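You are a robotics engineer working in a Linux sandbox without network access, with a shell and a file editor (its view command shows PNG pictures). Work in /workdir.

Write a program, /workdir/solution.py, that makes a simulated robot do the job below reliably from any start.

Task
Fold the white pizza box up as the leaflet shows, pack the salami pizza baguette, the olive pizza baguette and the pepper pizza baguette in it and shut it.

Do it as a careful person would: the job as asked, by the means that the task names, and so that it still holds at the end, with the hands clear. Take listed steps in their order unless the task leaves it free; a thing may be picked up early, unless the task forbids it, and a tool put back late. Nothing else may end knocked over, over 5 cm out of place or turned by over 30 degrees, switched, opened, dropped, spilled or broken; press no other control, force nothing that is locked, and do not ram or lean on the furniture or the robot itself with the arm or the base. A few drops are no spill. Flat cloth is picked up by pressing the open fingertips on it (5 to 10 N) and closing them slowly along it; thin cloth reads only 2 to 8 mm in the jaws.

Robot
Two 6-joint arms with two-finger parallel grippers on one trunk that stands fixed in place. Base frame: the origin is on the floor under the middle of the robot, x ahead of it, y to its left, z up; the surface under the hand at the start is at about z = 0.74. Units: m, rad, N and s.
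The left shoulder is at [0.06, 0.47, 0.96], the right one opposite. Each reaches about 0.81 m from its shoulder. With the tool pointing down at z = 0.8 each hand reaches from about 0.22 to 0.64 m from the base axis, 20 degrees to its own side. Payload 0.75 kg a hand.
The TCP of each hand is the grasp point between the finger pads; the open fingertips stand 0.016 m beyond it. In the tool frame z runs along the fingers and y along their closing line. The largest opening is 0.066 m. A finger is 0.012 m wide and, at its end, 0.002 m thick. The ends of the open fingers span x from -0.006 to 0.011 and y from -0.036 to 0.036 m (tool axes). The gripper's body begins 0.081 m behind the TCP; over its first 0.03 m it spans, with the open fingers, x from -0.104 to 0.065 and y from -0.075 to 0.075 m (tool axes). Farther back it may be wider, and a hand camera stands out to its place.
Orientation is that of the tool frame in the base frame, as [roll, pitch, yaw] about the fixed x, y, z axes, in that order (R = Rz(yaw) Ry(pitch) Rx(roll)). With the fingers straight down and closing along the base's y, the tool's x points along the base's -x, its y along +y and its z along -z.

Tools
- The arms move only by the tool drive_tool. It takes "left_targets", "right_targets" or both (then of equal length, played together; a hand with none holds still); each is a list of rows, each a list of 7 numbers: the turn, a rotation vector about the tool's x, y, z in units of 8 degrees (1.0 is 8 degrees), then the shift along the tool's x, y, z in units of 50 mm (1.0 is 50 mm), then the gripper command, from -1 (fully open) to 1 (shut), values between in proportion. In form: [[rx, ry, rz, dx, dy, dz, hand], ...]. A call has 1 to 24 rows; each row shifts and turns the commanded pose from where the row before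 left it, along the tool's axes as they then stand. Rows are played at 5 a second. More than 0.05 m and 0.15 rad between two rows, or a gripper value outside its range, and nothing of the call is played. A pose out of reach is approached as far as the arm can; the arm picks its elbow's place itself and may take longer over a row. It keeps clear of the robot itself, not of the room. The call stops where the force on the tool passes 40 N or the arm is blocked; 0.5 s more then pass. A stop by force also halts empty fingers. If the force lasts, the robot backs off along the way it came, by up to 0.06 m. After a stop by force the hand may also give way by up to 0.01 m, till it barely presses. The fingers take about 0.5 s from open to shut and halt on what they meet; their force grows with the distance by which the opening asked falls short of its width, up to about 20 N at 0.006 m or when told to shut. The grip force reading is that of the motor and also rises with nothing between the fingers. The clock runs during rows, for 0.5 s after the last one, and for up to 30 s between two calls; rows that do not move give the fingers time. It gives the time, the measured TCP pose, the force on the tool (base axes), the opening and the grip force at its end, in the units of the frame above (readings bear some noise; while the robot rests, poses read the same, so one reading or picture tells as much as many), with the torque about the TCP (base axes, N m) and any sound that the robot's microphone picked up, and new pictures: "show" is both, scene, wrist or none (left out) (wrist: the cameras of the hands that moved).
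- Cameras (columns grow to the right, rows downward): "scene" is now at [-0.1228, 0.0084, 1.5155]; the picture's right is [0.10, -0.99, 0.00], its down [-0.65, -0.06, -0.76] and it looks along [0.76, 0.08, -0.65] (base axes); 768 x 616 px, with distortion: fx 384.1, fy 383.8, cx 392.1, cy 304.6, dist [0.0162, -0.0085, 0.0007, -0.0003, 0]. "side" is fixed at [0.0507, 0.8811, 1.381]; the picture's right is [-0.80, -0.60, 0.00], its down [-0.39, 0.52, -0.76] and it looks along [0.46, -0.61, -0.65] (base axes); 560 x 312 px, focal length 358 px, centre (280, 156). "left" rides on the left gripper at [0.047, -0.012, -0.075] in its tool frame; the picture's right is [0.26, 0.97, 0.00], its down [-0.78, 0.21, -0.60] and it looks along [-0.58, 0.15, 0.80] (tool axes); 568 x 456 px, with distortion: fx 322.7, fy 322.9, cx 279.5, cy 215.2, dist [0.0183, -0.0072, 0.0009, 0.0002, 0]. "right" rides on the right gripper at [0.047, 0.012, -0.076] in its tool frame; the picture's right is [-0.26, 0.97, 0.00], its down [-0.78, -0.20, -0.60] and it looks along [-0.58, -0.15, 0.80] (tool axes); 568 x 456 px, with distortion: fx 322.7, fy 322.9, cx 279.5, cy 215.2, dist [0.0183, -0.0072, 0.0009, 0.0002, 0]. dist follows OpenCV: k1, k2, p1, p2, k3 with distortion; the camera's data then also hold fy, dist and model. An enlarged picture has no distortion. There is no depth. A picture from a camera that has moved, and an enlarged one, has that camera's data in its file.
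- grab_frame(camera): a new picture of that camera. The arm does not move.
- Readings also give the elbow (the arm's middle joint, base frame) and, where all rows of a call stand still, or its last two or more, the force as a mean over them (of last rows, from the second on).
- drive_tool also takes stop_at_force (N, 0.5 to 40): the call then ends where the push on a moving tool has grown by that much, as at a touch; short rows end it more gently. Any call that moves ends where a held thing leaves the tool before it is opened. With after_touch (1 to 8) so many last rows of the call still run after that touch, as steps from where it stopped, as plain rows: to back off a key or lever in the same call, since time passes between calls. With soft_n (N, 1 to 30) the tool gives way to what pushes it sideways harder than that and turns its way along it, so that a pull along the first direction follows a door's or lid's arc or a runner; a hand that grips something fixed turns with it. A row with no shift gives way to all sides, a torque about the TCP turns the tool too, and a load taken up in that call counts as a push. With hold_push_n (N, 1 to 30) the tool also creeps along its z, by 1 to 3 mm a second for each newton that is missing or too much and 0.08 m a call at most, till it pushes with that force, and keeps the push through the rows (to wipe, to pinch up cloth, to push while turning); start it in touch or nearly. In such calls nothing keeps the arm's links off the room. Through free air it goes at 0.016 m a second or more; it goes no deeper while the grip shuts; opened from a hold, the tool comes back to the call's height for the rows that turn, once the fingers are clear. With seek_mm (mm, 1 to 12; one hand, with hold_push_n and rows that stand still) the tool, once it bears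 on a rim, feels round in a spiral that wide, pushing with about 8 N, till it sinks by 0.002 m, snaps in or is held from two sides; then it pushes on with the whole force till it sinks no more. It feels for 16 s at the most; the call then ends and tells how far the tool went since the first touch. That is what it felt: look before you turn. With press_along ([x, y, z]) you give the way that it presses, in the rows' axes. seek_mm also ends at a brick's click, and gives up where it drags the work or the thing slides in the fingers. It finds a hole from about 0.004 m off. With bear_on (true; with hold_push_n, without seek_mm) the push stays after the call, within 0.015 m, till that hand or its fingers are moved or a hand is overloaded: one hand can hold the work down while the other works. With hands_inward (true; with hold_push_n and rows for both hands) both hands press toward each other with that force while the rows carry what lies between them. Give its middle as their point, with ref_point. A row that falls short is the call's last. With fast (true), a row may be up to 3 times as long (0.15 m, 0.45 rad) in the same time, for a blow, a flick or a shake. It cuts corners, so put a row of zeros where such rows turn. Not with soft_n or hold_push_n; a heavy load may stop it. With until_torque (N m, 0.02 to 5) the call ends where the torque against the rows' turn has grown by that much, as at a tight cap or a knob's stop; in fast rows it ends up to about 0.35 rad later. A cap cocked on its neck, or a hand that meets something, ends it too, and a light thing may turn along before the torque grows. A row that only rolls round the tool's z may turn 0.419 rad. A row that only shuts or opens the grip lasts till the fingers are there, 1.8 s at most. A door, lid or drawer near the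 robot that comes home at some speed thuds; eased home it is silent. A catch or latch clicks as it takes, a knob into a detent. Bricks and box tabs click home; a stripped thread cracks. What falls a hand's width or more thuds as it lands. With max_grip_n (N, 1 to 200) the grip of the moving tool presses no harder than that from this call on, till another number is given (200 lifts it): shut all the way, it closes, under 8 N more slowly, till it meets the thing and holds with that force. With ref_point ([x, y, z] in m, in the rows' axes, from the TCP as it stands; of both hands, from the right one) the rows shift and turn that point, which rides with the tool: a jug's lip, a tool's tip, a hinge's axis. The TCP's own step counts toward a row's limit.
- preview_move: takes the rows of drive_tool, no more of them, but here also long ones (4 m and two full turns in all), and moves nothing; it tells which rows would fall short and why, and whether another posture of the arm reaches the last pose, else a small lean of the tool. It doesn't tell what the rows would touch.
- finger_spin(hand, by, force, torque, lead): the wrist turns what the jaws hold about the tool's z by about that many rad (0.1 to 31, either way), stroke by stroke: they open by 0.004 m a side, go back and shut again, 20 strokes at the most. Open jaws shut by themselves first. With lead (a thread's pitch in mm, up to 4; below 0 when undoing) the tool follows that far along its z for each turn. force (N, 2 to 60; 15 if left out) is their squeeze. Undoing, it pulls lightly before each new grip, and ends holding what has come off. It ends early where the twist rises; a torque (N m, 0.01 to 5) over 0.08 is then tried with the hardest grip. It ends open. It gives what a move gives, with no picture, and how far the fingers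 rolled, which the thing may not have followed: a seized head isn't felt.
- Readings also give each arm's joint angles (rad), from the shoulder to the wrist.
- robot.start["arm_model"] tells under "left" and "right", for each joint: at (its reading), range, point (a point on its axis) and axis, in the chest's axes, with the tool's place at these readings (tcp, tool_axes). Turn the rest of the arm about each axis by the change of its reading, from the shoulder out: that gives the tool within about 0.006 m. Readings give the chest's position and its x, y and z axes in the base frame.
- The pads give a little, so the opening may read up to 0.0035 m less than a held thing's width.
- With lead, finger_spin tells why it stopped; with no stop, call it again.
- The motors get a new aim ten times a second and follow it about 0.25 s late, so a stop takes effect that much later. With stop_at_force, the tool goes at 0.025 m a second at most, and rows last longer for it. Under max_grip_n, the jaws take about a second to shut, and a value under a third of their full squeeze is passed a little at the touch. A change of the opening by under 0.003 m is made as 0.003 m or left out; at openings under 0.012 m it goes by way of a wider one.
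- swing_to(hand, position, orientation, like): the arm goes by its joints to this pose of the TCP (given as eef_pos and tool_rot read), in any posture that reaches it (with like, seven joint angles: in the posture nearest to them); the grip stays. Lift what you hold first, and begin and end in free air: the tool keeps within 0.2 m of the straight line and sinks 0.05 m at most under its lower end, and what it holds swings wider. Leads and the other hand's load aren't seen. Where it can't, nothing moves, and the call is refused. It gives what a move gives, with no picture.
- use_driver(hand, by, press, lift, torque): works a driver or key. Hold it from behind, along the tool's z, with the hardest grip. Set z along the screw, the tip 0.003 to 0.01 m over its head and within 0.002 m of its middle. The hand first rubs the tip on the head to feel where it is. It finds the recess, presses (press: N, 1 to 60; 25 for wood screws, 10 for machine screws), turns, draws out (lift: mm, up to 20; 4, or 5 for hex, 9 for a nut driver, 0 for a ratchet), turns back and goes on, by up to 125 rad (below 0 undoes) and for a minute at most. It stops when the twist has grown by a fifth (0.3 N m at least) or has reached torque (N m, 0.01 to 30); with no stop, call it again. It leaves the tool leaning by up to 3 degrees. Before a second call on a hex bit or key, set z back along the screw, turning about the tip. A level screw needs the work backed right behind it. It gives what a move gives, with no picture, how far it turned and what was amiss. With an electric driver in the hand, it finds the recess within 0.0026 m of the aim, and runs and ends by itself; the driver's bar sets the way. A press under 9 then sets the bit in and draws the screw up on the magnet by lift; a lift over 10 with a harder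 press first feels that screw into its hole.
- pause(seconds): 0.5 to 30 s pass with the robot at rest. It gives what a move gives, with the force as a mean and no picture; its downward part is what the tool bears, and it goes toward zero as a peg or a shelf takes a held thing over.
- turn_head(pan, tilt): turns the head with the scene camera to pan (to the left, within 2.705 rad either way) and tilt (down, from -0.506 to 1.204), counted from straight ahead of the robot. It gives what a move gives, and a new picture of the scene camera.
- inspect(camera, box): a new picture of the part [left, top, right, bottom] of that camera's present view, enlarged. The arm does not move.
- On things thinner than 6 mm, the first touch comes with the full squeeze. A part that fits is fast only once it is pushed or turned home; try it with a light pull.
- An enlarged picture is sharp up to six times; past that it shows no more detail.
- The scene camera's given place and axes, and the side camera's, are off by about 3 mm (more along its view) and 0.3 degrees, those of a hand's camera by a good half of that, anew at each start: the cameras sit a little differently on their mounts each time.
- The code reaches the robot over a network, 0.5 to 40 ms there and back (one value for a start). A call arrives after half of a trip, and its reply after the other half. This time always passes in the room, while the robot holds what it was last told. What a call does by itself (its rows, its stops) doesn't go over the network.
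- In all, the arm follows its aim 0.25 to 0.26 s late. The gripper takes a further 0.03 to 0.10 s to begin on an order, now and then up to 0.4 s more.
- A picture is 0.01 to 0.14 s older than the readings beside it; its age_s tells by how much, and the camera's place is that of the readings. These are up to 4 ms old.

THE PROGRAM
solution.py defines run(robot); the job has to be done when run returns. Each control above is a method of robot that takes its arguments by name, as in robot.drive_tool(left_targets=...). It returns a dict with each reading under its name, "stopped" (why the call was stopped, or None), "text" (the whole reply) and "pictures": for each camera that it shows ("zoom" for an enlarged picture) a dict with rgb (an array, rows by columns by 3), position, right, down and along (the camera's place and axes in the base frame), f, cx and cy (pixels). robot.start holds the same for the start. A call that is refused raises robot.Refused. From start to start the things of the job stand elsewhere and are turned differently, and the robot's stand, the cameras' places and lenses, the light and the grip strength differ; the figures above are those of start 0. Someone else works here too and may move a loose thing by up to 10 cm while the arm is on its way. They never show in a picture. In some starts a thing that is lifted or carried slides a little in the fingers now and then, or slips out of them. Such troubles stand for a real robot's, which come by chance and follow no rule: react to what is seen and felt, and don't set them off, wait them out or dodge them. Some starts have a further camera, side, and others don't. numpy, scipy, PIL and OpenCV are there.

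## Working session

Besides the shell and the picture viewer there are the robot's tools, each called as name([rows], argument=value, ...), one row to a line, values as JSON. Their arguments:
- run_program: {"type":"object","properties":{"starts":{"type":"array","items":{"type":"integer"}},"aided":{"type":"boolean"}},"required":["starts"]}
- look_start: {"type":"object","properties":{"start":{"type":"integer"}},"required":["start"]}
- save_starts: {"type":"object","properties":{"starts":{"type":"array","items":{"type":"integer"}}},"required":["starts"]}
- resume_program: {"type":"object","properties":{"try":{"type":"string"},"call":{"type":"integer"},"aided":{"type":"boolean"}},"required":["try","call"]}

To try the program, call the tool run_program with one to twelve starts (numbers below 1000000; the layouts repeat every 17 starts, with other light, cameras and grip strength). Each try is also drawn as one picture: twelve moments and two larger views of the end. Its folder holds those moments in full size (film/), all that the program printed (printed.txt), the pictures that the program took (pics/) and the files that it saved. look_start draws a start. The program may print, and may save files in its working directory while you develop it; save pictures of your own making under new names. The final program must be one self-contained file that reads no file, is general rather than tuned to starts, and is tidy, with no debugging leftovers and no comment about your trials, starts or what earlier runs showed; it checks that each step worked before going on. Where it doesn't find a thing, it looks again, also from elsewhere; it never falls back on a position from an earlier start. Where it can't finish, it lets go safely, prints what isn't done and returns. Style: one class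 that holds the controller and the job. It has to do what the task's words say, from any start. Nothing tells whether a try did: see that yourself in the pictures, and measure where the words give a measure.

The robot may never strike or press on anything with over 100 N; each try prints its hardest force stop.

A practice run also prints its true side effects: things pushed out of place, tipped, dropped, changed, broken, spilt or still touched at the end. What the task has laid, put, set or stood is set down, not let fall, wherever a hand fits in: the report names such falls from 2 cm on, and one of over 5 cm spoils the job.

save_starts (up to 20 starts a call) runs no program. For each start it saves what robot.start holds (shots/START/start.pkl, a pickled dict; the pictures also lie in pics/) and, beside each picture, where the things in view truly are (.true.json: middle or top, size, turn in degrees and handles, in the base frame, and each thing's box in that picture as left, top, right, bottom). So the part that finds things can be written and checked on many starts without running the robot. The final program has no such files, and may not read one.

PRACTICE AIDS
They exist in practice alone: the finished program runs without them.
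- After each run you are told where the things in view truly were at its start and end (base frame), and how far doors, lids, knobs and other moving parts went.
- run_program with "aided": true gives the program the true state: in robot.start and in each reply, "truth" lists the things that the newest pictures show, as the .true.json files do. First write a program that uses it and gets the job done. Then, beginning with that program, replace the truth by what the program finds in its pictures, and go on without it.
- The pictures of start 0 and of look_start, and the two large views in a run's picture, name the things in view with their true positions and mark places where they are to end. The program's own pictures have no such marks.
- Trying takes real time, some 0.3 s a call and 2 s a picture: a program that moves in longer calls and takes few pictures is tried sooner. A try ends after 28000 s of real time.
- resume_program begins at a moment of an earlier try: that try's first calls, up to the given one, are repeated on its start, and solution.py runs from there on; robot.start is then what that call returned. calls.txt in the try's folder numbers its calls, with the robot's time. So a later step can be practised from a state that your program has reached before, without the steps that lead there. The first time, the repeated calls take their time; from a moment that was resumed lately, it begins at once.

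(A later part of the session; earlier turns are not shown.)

```bash
cd /workdir && cat src/d_fold.py
```

```text
    # ---- Holding and bending card ----

    def on_panel(self, panel, spot, angles=None):
        """Where a spot (x, y, z) of the flat drawing is at these hinge angles, and the panel's turn."""
        turn, shift = panel_frames({**self.angles(), **(angles or {})})[panel]
        return shift + turn @ spot, turn

    def grip_on(self, panel, spot, way, angles=None, flipped=True):
        """The pose that pinches a panel. Spot and the fingers' heading are those of the flat drawing."""
        point, turn = self.on_panel(panel, vec(*spot, 0), angles)
        return point, turn @ Rz(way) @ LEVEL @ Rz(180 * flipped), 0.0

    def take(self, arm, pose, opening=0.034):
        self.approach(arm, (*pose[:2], opening))
        self.pinch(arm)

    def crease(self, arm, pose, start, peak, rest, seconds):
        """Bend a pinched panel far past its place, let the crease set, and ease it back."""
        self.follow(arm, [pose(angle) for angle in steps(start, peak, 4)])
        self.wait(seconds)
        self.check_pinch(arm)
        self.follow(arm, [pose(angle) for angle in steps(peak, rest, 4)])

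    def stands_at(self, place, slack):
        return np.hypot(*(self.state[BOX[:2]] - place)) < slack and abs(self.state[BOX[3]]) < 5 * slack

    def folding_place(self, least=0.402, inset=0.07):
        """A place at the table's edge that both arms reach, with room for the flat blank."""
        return max(least, self.edge + inset), np.clip(0.2, self.free[0] + 0.23, self.free[1] - 0.41)

    # ---- Leaflet, step 2: the side walls ----

    def wall_spot(self):
        """Where along a side wall the left hand works, so that its wrist stays well bent."""
        return np.clip(0.25 - self.state[BOX[1]], -0.075, 0.06)

    def way_to_edge(self):
        """How far the blank has to slide for its near wall to overhang the table's edge."""
        x, y = self.folding_place(0.426, 0.133)
        return vec(x - 0.1065 - self.to_room((-0.1065, self.wall_spot(), 0))[0], y - self.state[BOX[1]], 0)

    def drag_blank(self):
        arm, point = self.left, vec(-0.02, 0.085, 0.011)
        self.approach(arm, (point, self.facing(arm, point, 0), 0.06))
        way = self.way_to_edge()
        self.drag(arm, way, 8)
        self.state[BOX[:3]] += way
        self.clear_view(arm, {})

    def start_near_side(self):
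        """With one finger on the bottom, the other hooks the overhanging wall and rolls it up."""
        arm = self.left
        self.attempt("bring the blank to the table's edge",
                     lambda: (np.abs(self.way_to_edge()) < (0.007, 0.02, 1)).all(), self.drag_blank)

        def pose(lean, width, opening, lift=0.0):
            return (*by_finger(1, vec(-0.101, y, 0.008 + lift), Ry(lean) @ JAWS_X, width)[:2], opening)

        y = self.wall_spot()
        self.approach(arm, pose(-13, 0.06, 0.06), pose(-13, 0.06, 0.06, 0.065))
        self.press_down(arm, 6)
        squeeze = [pose(-13, max(opening, 0.052), opening) for opening in (0.056, 0.052, 0.048, 0.044)]
        self.follow(arm, squeeze + squeeze[-1:] * 2, hold_push_n=6, max_grip_n=8)
        width = self.width(arm)
        self.follow(arm, [pose(lean, width, 0.044) for lean in steps(-13, 44, 4)], hold_push_n=6)
        self.follow(arm, [pose(27, width, OPEN, 0.01), pose(0, width, OPEN, 0.06)], max_grip_n=200)
        self.clear_view(arm, {"near side": 30})

    def start_far_side(self):
        """The left hand pins the far wall down while the right one tips the blank up about it."""
        wall, hinge = self.angle("near side") + 3, vec(0.1065, 0, CARD / 2)

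        def pose(rise):
            for way in range(52, 53 + int(rise / 2)):
                point, tool, _ = self.grip_on("near side", (-0.1245, -0.128), way, {"near side": wall - 0.7 * rise})
                point, tool = hinge + Ry(rise) @ (point - hinge), Ry(rise) @ tool
                if self.reaches(self.right, point, tool):
                    break
            return point, tool, 0.0

        self.take(self.right, pose(0), 0.04)
        if self.angle("far side") < LEAST_TO_SCOOP:
            self.approach(self.left, (vec(0.118, 0.04, 0.011), DOWN, 0.0))
            self.press_down(self.left, 12, bear_on=True)
            self.follow(self.right, [pose(rise) for rise in np.r_[steps(0, 52, 2.5), steps(52, 27, 2.5)]])
            self.shift(self.left, (0.02, 0, 0.06))
            self.follow(self.right, [pose(rise) for rise in steps(27, 0, 2.5)])
            self.clear_view(self.left, {"far side": 17, "near side": 75})

    def crease_side(self, side):
        """Close the jaws round a wall so that it stands up between them, and crease it."""
        arm, wall, sense = self.left, f"{side} side", SIDES[side]
        start = self.angle(wall)
        if start < LEAST_TO_SCOOP:
            raise RuntimeError(f"the {wall} has stayed flat")
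        y, depth = self.wall_spot(), min(0.022, WALL * sind(start) - 0.002)

        def scooping(opening):
            angle = max(start, heading((max(opening - CARD, 0), depth)))
            edge = self.on_panel(wall, vec(sense * 0.156, y, 0), {wall: angle})[0]
            edge[0] += sense * max(0, opening - 0.026) / 3
            point = by_finger(sense, edge, JAWS_X, max(opening, CARD), depth)[0]
            return point, JAWS_X, opening * (opening > 0.012)

        def bent(angle):
            spot = sense * (0.156 - depth), y
            return moved(self.grip_on(wall, spot, 90 + 90 * sense, {wall: angle}, sense > 0), (0, 0, 0.002))

        self.approach(arm, scooping(0.05))
        self.follow(arm, [scooping(w) for w in (*steps(0.05, 0.026, 0.006), *steps(0.026, 0.002, 0.003), 0, 0)])
        self.check_pinch(arm)
        self.crease(arm, bent, 90, 144, 86, 30)
        if side == "near" and not self.stands_at(self.folding_place(), 0.01):
            self.carry(self.folding_place(), [arm], [bent(86)])
        self.let_go(arm)
        if side == "far" and self.holds(self.right):
            self.let_go(self.right)
            self.park(self.right)
        self.clear_view(arm, {wall: 84})

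    def raise_near_side(self):
        if self.angle("near side") < LEAST_TO_SCOOP:
            self.start_near_side()
        self.crease_side("near")

    def raise_far_side(self):
        if self.angle("near side") < 70 or not self.stands_at(self.folding_place(), 0.025):
            self.raise_near_side()
        if self.angle("far side") < 55:
            self.start_far_side()
        self.crease_side("far")

    # ---- Step 3: the ears ----

    def near_wall_grip(self, angle):
        return self.grip_on("near side", (-0.132, 0.035), -20, {"near side": angle})

    def restore_blank(self):
        """Bring the half-folded blank back to where it is worked on, if it has strayed."""
        if not self.stands_at(self.folding_place(), 0.025):
            pose = self.near_wall_grip(self.angle("near side") + 1)
            self.take(self.left, pose)
            self.carry(self.folding_place(), [self.left], [pose])
            self.let_go(self.left)
            self.clear_view(self.left, {})

    def fold_back_ear(self, side):
        ear, wall, sense = f"{side} back ear", f"{side} side", SIDES[side]

        def pose(angle):
            return self.grip_on(ear, (sense * 0.1335, 0.149), 90 + 90 * sense, {ear: angle, wall: 85})

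        self.take(self.left, pose(self.angle(ear)), 0.03)
        self.crease(self.left, pose, self.angle(ear), 150, 84, 20)
        self.let_go(self.left, 0.024)
        self.clear_view(self.left, {ear: 82, wall: 84})

    def fold_front_ear(self, side):
        """Sweep an ear in with the shut fingers, as the wrist can't turn that far here."""
        arm, ear, sense = self.left, f"{side} front ear", SIDES[side]

        def pose(angle, lift=0.0, off=0.009):
            point = self.on_panel(ear, vec(sense * 0.156, -0.1433, -off), {ear: angle})[0]
            point[2] = 0.05 + lift
            farthest = point + 0.02 * unit(point - self.to_box(SHOULDER[arm.name]))
            tool = self.leaning(arm, farthest, Rx(-27) @ JAWS_X_FLIPPED)
            return point + 0.02 * tool[:, 2], tool, 0.0

        start = self.angle(ear)
        self.approach(arm, pose(start, 0, 0.018), pose(start, 0.05, 0.018))
        self.follow(arm, [pose(angle) for angle in steps(start, 133, 9)])
        self.wait(20)
        self.follow(arm, [pose(angle) for angle in steps(133, 60, 10)] + [pose(60, 0.05)])
        self.clear_view(arm, {ear: 88, f"{side} side": 84})

    def open_ears(self):
        return [(side, end) for end in ("back", "front") for side in SIDES
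                if self.angle(f"{side} {end} ear") < 72]

    def fold_ears(self):
        self.restore_blank()
        point = vec(0, -0.19, 0.011)
        pose = point, self.facing(self.right, point, 36), 0.04
        self.approach(self.right, pose, moved(pose, (0, 0, 0.06)))
        self.press_down(self.right, 8, bear_on=True)
        for side, end in self.open_ears():
            (self.fold_back_ear if end == "back" else self.fold_front_ear)(side)
        self.shift(self.right, (0, 0, 0.06))
        self.clear_view(self.right, {})

    # ---- Steps 4 to 6: the front wall ----

    def front_angles(self, rise, fold):
        top = min(max(fold / 2, fold - 13), 90)
        return {"front wall": rise, "wall top": top, "inner wall": fold - top}

    def front_fold(self):
        return self.angle("wall top") + self.angle("inner wall")

    def raise_front(self):
        """The left hand holds the near wall while the right one's fingers roll the front up and over."""
        left, right = self.arms
        rise, fold = self.angle("front wall"), self.front_fold()
        out = 0.092 if fold < 35 else 0.04

        def pushing(rise, fold, out=out, off=0.005):
            panel = "inner wall" if out > 0.05 else "front wall"
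            point = self.on_panel(panel, vec(-0.075, -0.1065 - out, -off), self.front_angles(rise, fold))[0]
            point[2] = max(point[2], 0.008)
            return point, self.facing(right, point, 38), 0.0

        held = self.near_wall_grip(self.angle("near side") + 1)
        self.take(left, held, 0.03)
        if rise < 20:
            beside = moved(pushing(0, 0, 0.095), (0, -0.032, 0.008))
            self.approach(right, moved(beside, (0, 0, 0.018)), moved(beside, (0, 0, 0.06)))
            self.shift(left, (0.009, 0, 0.06), stride=0.01)
            self.follow(right, [beside, pushing(0, 0, 0.095)], stride=0.008)
        else:
            self.approach(right, pushing(rise, fold, off=0.018))
        held = moved(self.near_wall_grip(92), (0, 0, -0.002))
        self.follow(left, [held], stride=0.01)
        rises = steps(max(rise, 5), 90, 4)
        x, y = self.folding_place(0.375 + np.clip(self.state[BOX[1]] - 0.1, 0, 0.027))
        place = x, np.clip(0.19, y - 0.09, y)
        self.carry(place, self.arms, [held, [pushing(angle, fold) for angle in rises]], 1 - cosd(rises))
        self.follow(right, [pushing(90, angle, 0.085) for angle in (fold, *steps(fold, 120, 8))])
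        self.let_go(left, 0.03, 0.07)
        self.clear_view(left, self.front_angles(90, 88))
        if self.angle("front wall") < 80 or self.front_fold() < 60:
            raise RuntimeError("the front wall hasn't rolled over")

    def lock_front(self):
        """Straddle the front, squeeze the inner wall down, and rock it till its tabs click."""
        self.restore_blank()
        self.raise_front()
        arm, x, start = self.left, 0.045, self.front_fold()
        pitch = next((p for p in range(0, 24, 3) if self.reaches(arm, vec(x, -0.108, 0.01), Ry(-p) @ DOWN)), 24)

        def pose(fold, lift=0.0, gap=0.004):
            point = self.on_panel("inner wall", vec(x, -0.2036, -0.0025), self.front_angles(90, fold))[0]
            return by_finger(1, point + (0, 0, lift), Rx(-3) @ Ry(-pitch) @ DOWN, point[1] + 0.108 + gap)

        self.approach(arm, pose(start, 0.025, 0.011), pose(start, 0.06, 0.011))
        self.follow(arm, [pose(start, 0, 0.011)] + [pose(fold) for fold in steps(start, 112, 5)], stride=0.008)
        self.shift(self.right, (0, 0, 0.05))
        self.park(self.right)
        self.heard = ""
        for poses in ([pose(fold, -0.003) for fold in steps(112, 136, 5)],
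                      [pose(fold, -0.004, 0.002) for fold in steps(136, 160, 5)],
                      [pose(160, -0.004, 0.002)] * 2,
                      [(*pose(fold, 0, 0)[:2], 0.0) for fold in (165, 170, 175, 180, 180, 180)],
                      [(*pose(180, lift, 0)[:2], 0.0) for lift in (0.002, 0.004, 0.006, 0.008, 0.008)]):
            self.follow(arm, poses, may_stop=True)
        for number, roll in enumerate((-10, 3) * 6):
            tool = Rx(roll) @ Ry(-pitch) @ DOWN
            point = by_finger(-1, vec(x, -0.108, 0.013), tool, self.width(arm))[0]
            self.follow(arm, [(point, tool, 0.0)] * 3, stride=0.002, may_stop=True)
            if roll > 0 and number > 2 and self.heard.count("click") >= 2:
                break
        self.let_go(arm, 0.04, 0.07)
        self.clear_view(arm, self.front_angles(90, 180))

    # ---- Steps 7 and 8: the lid, its wings and its flap ----

    def box_grip(self, roll=0.0, lift=0.0):
        """The right hand's pinch on the near wall, with the box rolled about the blank's far edge."""
        point, tool, _ = self.grip_on("near side", (-0.133, -0.045), 47, {"near side": 90})
        pivot = vec(0.13, 0, 0)
        return pivot + Ry(roll) @ (point - pivot) + (0, 0, lift), Ry(roll) @ tool, 0.0

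    def hold_box(self, place, slack=0.012):
        """Pinch the near wall with the right hand, bring the box to a place and hold it down."""
        arm = self.right
        if not self.holds(arm):
            self.take(arm, self.box_grip(), 0.03)
        if not self.stands_at(place, slack):
            self.follow(arm, [self.box_grip()])
            self.carry(place, [arm], [self.box_grip()])
        self.follow(arm, [self.box_grip(lift=-0.003)])
        self.look()

    def release_box(self):
        if self.holds(self.right):
            self.follow(self.right, [self.box_grip()])
            self.let_go(self.right, back=0.075)
            self.clear_view(self.right, {})

    def lid_place(self):
        return max(0.41, self.edge + 0.09), np.clip(0.17, self.free[0] + 0.125, self.free[1] - 0.33)

    def flap_grip(self, x, back, lid, flap):
        return self.grip_on("flap", (x, 0.3755), -68, {"back wall": back, "lid": lid, "flap": flap})

    def raise_lid(self):
        """Slip a finger under the flap while the blank is rolled, pinch it and draw the lid up."""
        left, right = self.arms
        x, start = -0.04, self.angle("back wall")

        def under(rise, opening=0.045):
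            edge = self.on_panel("flap", vec(x, 0.3995, 0), {"back wall": 0.55 * rise, "lid": 0.45 * rise, "flap": 0})
            tool = Rx(-45 - rise / 3) @ Ry(-22) @ DOWN
            return (*by_finger(1, edge[0], tool, max(opening, CARD), 0.022)[:2], opening)

        if start + self.angle("lid") < 12:
            place = self.lid_place()
            self.hold_box((place[0], np.clip(self.free[1] - 0.6, self.free[0] + 0.125, place[1])))
            beside, beneath = (by_finger(1, vec(x, *at), under(0)[1], 0.045) for at in ((0.41, 0.015), (0.381, 0.006)))
            self.approach(left, moved(beside, (0, 0.008, 0.025)), moved(beside, (0, -0.01, 0.08)))
            self.follow(right, [self.box_grip(roll) for roll in steps(0, 15, 3)])
            self.follow(left, [beside, beneath], stride=0.008)
            self.follow(right, [self.box_grip(roll) for roll in steps(15, 0, 3)] + [self.box_grip(lift=-0.003)])
            self.follow(left, [under(rise) for rise in steps(3, 30, 3)]
                        + [under(30, opening) for opening in (0.037, 0.029, 0.021, 0.013, 0, 0, 0)])
            self.check_pinch(left)
            start = 16.5
        else:
            self.hold_box(self.lid_place())
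            self.take(left, self.flap_grip(x, start, self.angle("lid"), self.angle("flap")), 0.04)
        backs = steps(start, 90, 2.5)
        poses = [self.flap_grip(x, back, 13.5 + back / 8, 0) for back in backs]
        self.carry(self.lid_place(), self.arms, [poses, self.box_grip(lift=-0.003)], steps(0, 1, 1 / len(backs)))
        self.follow(left, [self.flap_grip(x, 90, lid, 0) for lid in (27, 30, 33)])
        self.wait(20)
        self.check_pinch(left)
        self.follow(left, [self.flap_grip(x, back, 0.4 * back, 0) for back in steps(85, 50, 5)])
        self.let_go(left, 0.04, 0.05)
        self.clear_view(left, {"back wall": 42, "lid": 20, "flap": 0})

    def lid_is_up(self):
        return self.angle("back wall") + self.angle("lid") > 46

    def fold_wing(self, side):
        wing, sense = f"{side} wing", SIDES[side]
        self.attempt("raise the lid", self.lid_is_up, self.raise_lid)
        self.hold_box(self.lid_place())

        def pose(angle):
            slant = 28 if side == "near" else np.clip(12 + angle / 5, 12, 28)
            return self.grip_on(wing, (sense * 0.1255, 0.3215), -90 - sense * slant, {wing: angle})

        self.take(self.left, pose(self.angle(wing)), 0.04)
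        self.crease(self.left, pose, self.angle(wing), 150, 95, 40)
        self.let_go(self.left, 0.024, 0.075)
        self.clear_view(self.left, {wing: 84, **{name: self.angle(name) for name in ("back wall", "lid", "flap")}})

    def fold_flap(self):
        self.attempt("raise the lid", self.lid_is_up, self.raise_lid)
        self.hold_box(self.lid_place())
        back, lid, start = map(self.angle, ("back wall", "lid", "flap"))

        def pose(angle):
            share = np.clip((angle - start) / 50, 0, 1)
            return self.flap_grip(0.02, back + (42 - back) * share, lid + (13 - lid) * share, angle)

        self.take(self.left, pose(start), 0.04)
        self.crease(self.left, pose, start, 145, 95, 40)
        self.let_go(self.left, 0.03, 0.05)
        self.clear_view(self.left, {"back wall": 42, "lid": 16, "flap": 83})

    def fold_lid_edges(self):
        for side in ("near", "far"):
            self.attempt(f"fold the {side} wing in", lambda: self.angle(f"{side} wing") > 81.5,
                         lambda: self.fold_wing(side))
        self.attempt("fold the flap in", lambda: self.angle("flap") > 74, self.fold_flap)
```

```bash
cd /workdir && cat src/c_see.py
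```

```text
    # ---- The box as the filter has it ----

    def box_frame(self, state=None):
        place = (self.state if state is None else state)[BOX]
        return place[:3], rotmat((0, 0, place[3]))

    def angles(self, state=None):
        return dict(zip(HINGE, np.degrees((self.state if state is None else state)[ANGLES])))

    def angle(self, hinge):
        return self.angles()[hinge]

    def to_room(self, point):
        origin, turn = self.box_frame()
        return origin + np.asarray(point) @ turn.T

    def to_box(self, point):
        origin, turn = self.box_frame()
        return (point - origin) @ turn

    def room_frames(self, state):
        """The turns and shifts of all panels, from the flat drawing to the room."""
        origin, turn = self.box_frame(state)
        turns, shifts = map(np.array, zip(*panel_frames(self.angles(state)).values()))
        return turn @ turns, origin + shifts @ turn.T

    def card_points(self, without=()):
        turns, shifts = self.room_frames(self.state)
        points = np.einsum("nij,nj->ni", turns[CARD_PANEL], CARD_POINT) + shifts[CARD_PANEL]
        return points[~np.isin(CARD_PANEL, [NAMES.index(name) for name in without])]

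    def forget(self, indices, doubt):
        self.doubt[indices, :] = self.doubt[:, indices] = 0
        self.doubt[indices, indices] = np.square(doubt)

    def expect(self, angles):
        """Note where hinges should stand now; the next look searches for them."""
        for hinge, angle in angles.items():
            self.state[HINGE[hinge]] = np.radians(angle)
        self.unseen.update(angles)

    # ---- Seeing ----

    def make_view(self, picture, arm=None):
        """A picture with its white balanced on the card, and what stuff it shows where."""
        rgb = cv2.GaussianBlur(picture["rgb"].astype("f4"), (0, 0), 0.7) + 4
        bright = rgb[rgb[..., 2] >= np.percentile(rgb[..., 2], 94)]
        rgb /= np.median(bright, 0)
        red, green, blue = rgb.transpose(2, 0, 1)
        dark = cv2.morphologyEx((rgb.max(2) < 0.36).astype("u1"), cv2.MORPH_OPEN, disc(4))
        axes = np.array([picture["right"], picture["down"], picture["along"]]).T
        view = SimpleNamespace(
            picture=picture, arm=arm, rgb=rgb, level=np.log(blue), maps={},
            card=((red < 1.52 * blue) & (blue > 0.3)).astype("f4"),
            wood=((red > 1.5 * blue) & (red < 1.65 * green) & (red > 0.35)).astype("f4"),
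            sauce=np.clip(np.log(red / green) / 0.6 - 0.6, 0, 1),
            hidden=cv2.dilate(dark, disc(2)).astype("f4"),
            place=np.array(picture["position"]), axes=Rotation.from_matrix(axes).as_matrix())
        if arm:
            view.q = self.joints(arm)
            point, tool = arm_frames(arm.name, view.q)[:2]
            view.place, view.axes = (view.place - point) @ tool, tool.T @ view.axes
        return view

    def camera(self, view, state):
        """The camera's true place and axes, and the twist of it that each state entry causes."""
        linear, angular = np.zeros((2, len(state), 3))
        if view.arm:
            mine = ARM[view.arm.name]
            q = view.q + state[mine[:6]] + state[JITTER]
            point, tool, joint_axes, origins = arm_frames(view.arm.name, q)
            base, mount = state[mine[6:9]], mine[9:]
            place, axes = point + base + tool @ view.place, tool @ view.axes
            for joints in (mine[:6], JITTER):
                linear[joints], angular[joints] = np.cross(origins + base, joint_axes), joint_axes
            linear[mine[6:9]], mounts = np.eye(3), [mount]
        else:
            place, axes, mounts = view.place, view.axes, [HEAD, JITTER]
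        for mount in mounts:
            place, axes = place + axes @ state[mount[:3]], axes @ rotmat(state[mount[3:]])
            linear[mount[:3]] = angular[mount[3:]] = axes.T
            linear[mount[3:]] = np.cross(place, axes.T)
        return place, axes, np.hstack([linear, angular])

    def visible_edges(self, view, state):
        """The rim points at which white card should end in the picture, and the way across."""
        camera = self.camera(view, state)
        turns, shifts = self.room_frames(state)
        point = np.einsum("nij,nj->ni", turns[RIM_PANEL], RIM_POINT) + shifts[RIM_PANEL]
        out, face = np.einsum("nij,nj->ni", turns[RIM_PANEL], RIM_OUT), turns[RIM_PANEL, :, 2]
        ray = unit(point - camera[0])
        facing, cut_facing = -(face * ray).sum(1), -(out * ray).sum(1)
        face = face * np.sign(facing)[:, None]
        point = point + face * CARD / 2
        beyond = unit(out * np.abs(facing)[:, None] - face * cut_facing[:, None])
        rays = (np.vstack([point, point + 0.006 * beyond]) - camera[0]) @ turns
        eye = np.einsum("pi,pij->pj", camera[0] - shifts, turns)[:, None]
        share = -eye[..., 2] / (rays[..., 2] + 1e-12)
        met = (panel_at(eye + share[..., None] * rays) == np.arange(len(NAMES))[:, None]) & (share > 0)
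        first, behind = np.split(np.where(met, share, 9).min(0), 2)
        depth = (point - camera[0]) @ camera[1][:, 2]
        shown = (depth > 0.03) & ((1 - first) * depth < 0.005) & ((1 - behind) * depth < 0.008)
        shown &= RIM_CUT & (cut_facing > 0.2) | (behind == 9) & (np.abs(facing) > 0.12)
        point, beyond, along = point[shown], beyond[shown], np.cross(out, face)[shown]
        pixel, ahead, past = (project(view.picture, camera, point + 1e-4 * d) for d in (0, along, beyond))
        across = unit(ahead - pixel)[:, ::-1] * (1, -1)
        across *= np.sign((across * (past - pixel)).sum(1))[:, None]
        return SimpleNamespace(point=point, pixel=pixel, across=across, panel=RIM_PANEL[shown],
                               camera=camera, turns=turns, shifts=shifts)

    def evidence(self, view, pixel, across, slack):
        """For each edge point: 1 if the picture has such an edge within the slack, below 0 if not."""
        if slack not in view.maps:
            dx, dy = (cv2.Sobel(view.level, -1, *order, scale=1 / 8) for order in ((1, 0), (0, 1)))
            size, maps = np.hypot(dx, dy), []
            grid = np.dstack(np.meshgrid(*map(np.arange, size.shape[::-1]))).astype("f4")
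            inner = grid + 2.5 * np.dstack([dx, dy]) / (size[..., None] + 1e-9)
            strength = np.clip(size / 0.06 - 0.4, 0, 1) * cv2.remap(view.card, inner, None, 0)
            for way in np.arange(16) * np.pi / 8:
                aligned = -(dx * np.cos(way) + dy * np.sin(way)) > 0.88 * size
                found = cv2.dilate(strength * aligned * (1 - view.hidden), disc(slack))
                found = cv2.GaussianBlur(found, (0, 0), 0.4 * slack)
                maps.append(np.pad(found - 0.45 * (1 - view.hidden), 1))
            view.maps[slack] = np.array(maps)
        maps = view.maps[slack]
        way = np.round(np.arctan2(across[..., 1], across[..., 0]) * 8 / np.pi).astype(int) % 16
        cell = np.clip(pixel + 1.5, 0, (maps.shape[2] - 1, maps.shape[1] - 1)).astype(int)
        return maps[way, cell[..., 1], cell[..., 0]] / 0.55

    def likeliest(self, view, states, slack, costs=0):
        edges = (self.visible_edges(view, state) for state in states)
        scores = [self.evidence(view, e.pixel, e.across, slack).sum() for e in edges]
        return states[np.argmax(np.array(scores) - costs)]

    def search_place(self, view, state, reach, swing, size):
        """Slide and turn the whole box over a grid and return the state that suits best."""
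        edges = self.visible_edges(view, state)
        thin = max(1, int(size / 0.003))
        points, across = edges.point[::thin] - state[BOX[:3]], edges.across[::thin]
        grid = np.r_[-reach, steps(-reach, reach, size)]
        slides = np.array(list(product(grid, grid, [0])))
        slack = max(2, round(0.6 * size * view.picture["f"]))
        best = -np.inf
        for yaw in np.r_[-swing, steps(-swing, swing, 220 * size)]:
            moved = state[BOX[:3]] + slides[:, None] + points @ Rz(yaw).T
            pixels = project(view.picture, edges.camera, moved)
            scores = self.evidence(view, pixels, across @ Rz(-yaw)[:2, :2].T, slack).sum(1)
            if scores.max() > best:
                best, change = scores.max(), np.r_[slides[scores.argmax()], np.radians(yaw)]
        state = state.copy()
        state[BOX] += change
        return state

    def search_angles(self, view, state, expected):
        """Swing each freshly moved hinge through its range, also with its child held level."""
        hinges = [hinge for hinge in HINGE if hinge in self.unseen]
        pairs = [(PANELS[hinge][0], hinge) for hinge in hinges[::-1] if PANELS[hinge][0] in hinges]
        for hinge, child in [(hinge, None) for hinge in hinges] + pairs * 2:
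            for first, second in [(hinge, child)] + [(child, None)] * bool(child):
                size = 1.5 if "lid" in carried_by(first) and not second else 4
                options = np.radians(np.arange(-3, 125, size))
                states = np.tile(state, (len(options), 1))
                states[:, HINGE[first]] = options
                if second:
                    states[:, HINGE[second]] += state[HINGE[first]] - options
                away = np.abs(states - expected)[:, ANGLES].sum(1)
                state = self.likeliest(view, np.vstack([state, states]), 3,
                                       np.r_[np.abs(state - expected)[ANGLES].sum(), away] * 3)
        return state

    def refine(self, view, state, prior, radii):
        """Pull the edges onto the picture's. Returns the state, its doubt and the share that fits."""
        sure = np.linalg.inv(self.doubt)
        for radius in radii:
            edges = self.visible_edges(view, state)
            offsets = np.arange(-radius - 3, radius + 3.1, 0.5)
            pixels = edges.pixel[:, None] + edges.across[:, None] * offsets[:, None]
            level, free = sample(view.level, pixels), sample(view.hidden, pixels, 1) < 0.5
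            drop = (level[:, 4:-8] - level[:, 8:-4]) * (sample(view.card, pixels[:, :-12]) > 0.5)
            drop *= free[:, :-12] & free[:, 12:]
            peak = (np.minimum(drop, 0.2 + 0.2 * drop) * (1 - 0.4 * (offsets[6:-6] / radius)**2)).argmax(1)
            light = np.exp(level)
            fall = np.maximum(light[:, :-1] - light[:, 1:], 0)**2
            fall *= np.abs(offsets[1:] - 0.25 - offsets[6 + peak, None]) < 2.5
            miss = fall @ (offsets[1:] - 0.25) / (fall.sum(1) + 1e-12)
            found = drop[np.arange(len(peak)), peak] > 0.09
            weight = found / (1 + (miss / max(0.8, radius / 3))**2)**2
            jacobian = self.edge_jacobian(view, state, edges, edges.pixel, edges.across)
            total = sure + jacobian.T @ (jacobian * weight[:, None])
            state = state + np.linalg.solve(total, jacobian.T @ (weight * miss) - sure @ (state - prior))
        fits = (found & (np.abs(miss) < 1.5))[free.all(1)]
        return state, np.linalg.inv(total), fits.sum() / max(len(fits), 40)

    def edge_jacobian(self, view, state, edges, pixel, across):
        """How many pixels each edge point moves across its edge with each entry of the state."""
        place, axes, camera_twists = edges.camera
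        seen = (edges.point - place) @ axes
        slope = np.c_[across, -(across * seen[:, :2]).sum(1) / seen[:, 2]]
        slope = slope @ axes.T * view.picture["f"] / seen[:, 2:]
        lever = np.c_[slope, np.cross(edges.point, slope)]
        jacobian = -lever @ camera_twists.T
        jacobian[:, BOX[:3]] = slope
        jacobian[:, BOX[3]] = np.cross(edges.point - state[BOX[:3]], slope)[:, 2]
        for number, (_, pivot, axis, _) in list(enumerate(PANELS.values()))[1:]:
            axis = edges.turns[number] @ vec(*axis, 0)
            pivot = edges.turns[number] @ vec(*pivot, 0) + edges.shifts[number]
            moved = lever @ np.r_[np.cross(pivot, axis), axis]
            jacobian[:, ANGLES[number - 1]] = moved * CARRIES[edges.panel, number - 1]
        return jacobian

    def fit_box(self, view, reach, least):
        """Find the box and its hinges in a view of the scene camera. Returns whether it fits."""
        self.state[JITTER] = 0
        self.forget(JITTER, [0.0003] * 3 + [0.0002] * 3)
        self.forget(BOX[[0, 1, 3]], (0.02, 0.02, 0.1))
        loose = {name for hinge in self.unseen for name in carried_by(hinge)}
        loose = np.array([hinge in loose for hinge in HINGE])
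        self.forget(ANGLES, np.where(loose, 0.2, 0.05))
        state = self.state.copy()
        state[ANGLES] = np.where(loose, state[ANGLES], self.resting)
        if reach > 0.03:
            state = self.search_place(view, state, reach, 36, max(0.008, reach / 24))
        state = self.search_place(view, state, 0.021, 6, 0.003)
        starts = [state] + [self.search_angles(view, state, self.state)] * bool(self.unseen)
        fits = [self.refine(view, start, start, (9, 6, 4, 3, 2, 2)) for start in starts]
        state, doubt, share = fits[-1] if fits[-1][2] > fits[0][2] + 0.015 else fits[0]
        if share > least:
            self.state, self.doubt, self.unseen = state, doubt, set()
            self.resting = np.where(loose | (doubt[ANGLES, ANGLES] < 0.02**2), state[ANGLES], self.resting)
        return share > least

    def fit_hand(self, view):
        """Learn an arm's errors from how its camera sees the box. Returns whether it fits."""
        self.state[JITTER] = 0
        self.forget(JITTER, np.radians([0.06, 0.08, 0.08, 0.25, 0.25, 0.25]))
        spread = np.linalg.cholesky(self.doubt + 1e-14 * np.eye(len(self.state)))
        state = self.state
        for count, scale, slack in ((300, 1, 14), (100, 0.4, 8)):
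            guesses = state + scale * self.random.standard_normal((count, len(state))) @ spread.T
            state = self.likeliest(view, np.vstack([state, guesses]), slack)
        state, doubt, share = self.refine(view, state, self.state, (18, 12, 8, 5, 3, 2, 2))
        if share > 0.7:
            self.state, self.doubt = state, doubt
        return share > 0.7

    def zoom_on(self, points, margin):
        """An enlarged view from the scene camera that holds these points of the room."""
        scene = self.scene
        camera = np.array(scene["position"]), np.array([scene["right"], scene["down"], scene["along"]]).T
        corners = margin * np.array(list(product((-1, 1), (-1, 1), [0])))
        pixels = project(scene, camera, (points[:, None] + corners).reshape(-1, 3))
        box = np.clip([pixels.min(0), pixels.max(0)], 0, scene["rgb"].shape[1::-1]).astype(int)
        reply = self.call("inspect", camera="scene", box=box.ravel().tolist())
        return self.make_view(reply["pictures"]["zoom"])

    def hand_view(self, arm):
        return self.make_view(self.call("grab_frame", camera=arm.name)["pictures"][arm.name], arm)

    def look(self, arm=None):
        """See where the box is, near its last place or farther off, and check an arm against it."""
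        if not any(self.fit_box(self.zoom_on(self.card_points(), reach + 0.03), reach, least)
                   for reach, least in ((0.02, 0.75), (0.13, 0.55))):
            raise RuntimeError("the box can't be made out")
        if arm:
            self.fit_hand(self.hand_view(arm))

    def find_box(self):
        """Search the whole table for the box, with the head turned other ways if need be."""
        for pan, tilt in ((0.2, 0.9), (0.55, 0.9), (-0.15, 0.9), (0.2, 0.7)):
            self.scene = self.call("turn_head", pan=pan, tilt=tilt)["pictures"]["scene"]
            if self.fit_box(self.zoom_on(self.card_points(), 0.25), 0.25, 0.6):
                return self.look()
        raise RuntimeError("the box is not to be found")

    def from_above(self, view, image, xs, ys, height):
        """An image of the view redrawn on a level grid: rows follow x and columns y."""
        points = np.stack(np.meshgrid(xs, ys, [self.state[BOX[2]] + height], indexing="ij"), -1)
        pixels = project(view.picture, self.camera(view, self.state), points[:, :, 0])
        return cv2.remap(image, pixels.astype("f4"), None, cv2.INTER_LINEAR)

    def measure_table(self, view):
        """Find the table's near edge, and how far the table is free past both ends of the blank."""
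        xs, ys = np.arange(0.2, 0.7, 0.002), self.state[BOX[1]] + np.arange(-0.5, 0.7, 0.002)
        red = self.from_above(view, view.rgb[..., 0].copy(), xs, ys, 0) + 1e-3
        wood = self.from_above(view, view.wood, xs, ys, 0) > 0.5
        cells = np.stack(np.meshgrid(xs, ys, [0], indexing="ij"), -1)[:, :, 0]
        blank = cv2.dilate((panel_at(self.to_box(cells)) >= 0).astype("u1"), disc(6)) > 0
        rise = gaussian_filter1d(np.log(red), 1, 0, order=1)
        rise = (np.minimum(rise, 0.1) * (np.roll(wood, -4, 0) & ~blank)).sum(1) / (~blank).sum(1)
        rise[xs > self.state[BOX[0]] - 0.05] = 0
        peaks = (rise > 0.5 * rise.max()) & (rise >= np.roll(rise, 1)) & (rise >= np.roll(rise, -1))
        self.edge = xs[peaks][-1]
        taken = ~(wood | blank) & (xs[:, None] > self.edge + 0.012) & (xs[:, None] < self.edge + 0.28)
        blocked, middle = taken.sum(0) > 8, self.to_room((0, 0.1, 0))[1]
        self.free = (max(ys[blocked & (ys < middle)], default=ys[0]),
                     min(ys[blocked & (ys > middle)], default=ys[-1]))


    def outlines(self, view, image, shape, middle, reach, yaws, height, cell=0.002):
        """Where the image is bright just inside a shape and dark outside: (score, point, yaw), best first."""
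        grid = np.arange(-reach - shape[0], reach + shape[0], cell)
        top = self.from_above(view, image, middle[0] + grid, middle[1] + grid, height)
        span = np.arange(-round(1.3 * shape[0] / cell), round(1.3 * shape[0] / cell) + 1) * cell
        local, scores = np.stack(np.meshgrid(span, span, indexing="ij"), -1), []
        for yaw in yaws:
            distance = outside(local @ Rz(yaw)[:2, :2], shape)
            inner, outer = (np.exp(-((distance - at) / 0.003)**2) for at in (-0.003, 0.005))
            scores.append(cv2.filter2D(top, -1, (inner / inner.sum() - outer / outer.sum()).astype("f4")))
        best, near = np.max(scores, 0), np.abs(grid) <= reach
        peaks = np.argwhere((best >= cv2.dilate(best, disc(0.03 / cell))) & near & near[:, None])
        found = [(best[i, j], vec(middle[0] + grid[i], middle[1] + grid[j], self.state[BOX[2]]),
                  yaws[np.argmax([score[i, j] for score in scores])]) for i, j in peaks]
        return sorted(found, key=lambda match: -match[0])

    def find_food(self):
        """The baguettes by kind as (point, yaw), and the tray under or beside them."""
        middle = vec(0.5, (self.free[0] + self.state[BOX[1]]) / 2 - 0.04, self.state[BOX[2]])
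        view, food = self.zoom_on(middle + np.outer((-1, 1), (0, 0.12, 0)), 0.24), {}
        matches = self.outlines(view, view.sauce, SAUCE, middle, 0.32, np.arange(0, 180, 4), SAUCE_HEIGHT)
        for score, point, yaw in matches:
            spots = np.array(list(product(np.arange(-0.055, 0.055, 0.001), np.arange(-0.012, 0.012, 0.001),
                                          [SAUCE_HEIGHT])))
            pixels = project(view.picture, self.camera(view, self.state), point + spots @ Rz(yaw).T)
            red, green, blue = (sample(view.rgb[..., k], pixels) for k in range(3))
            cheese = np.mean((green > 1.3 * blue) & (red < 1.4 * green))
            toppings = {"salami": np.mean(red > 2 * green) / 0.4,
                        "olive": np.mean(red < 0.35 * np.percentile(red, 80)) / 0.08,
                        "pepper": np.mean((green > red) & (green > 1.3 * blue)) / 0.06}
            if score > 0.2 and cheese > 0.1:
                food.setdefault(max(toppings, key=toppings.get), (point, yaw))
        around = self.tray[0] if self.tray else vec(0.5, self.free[0] - 0.1)
        score, *tray = self.outlines(view, 1 - view.wood, TRAY, around, 0.14, np.arange(-40, 41, 2), 0.01)[0]
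        self.tray = tray if score > 0.3 else None
        if self.tray:
            self.free = tray[0][1] + np.abs(Rz(tray[1])[1, :2]) @ TRAY[:2], self.free[1]
        return food
```

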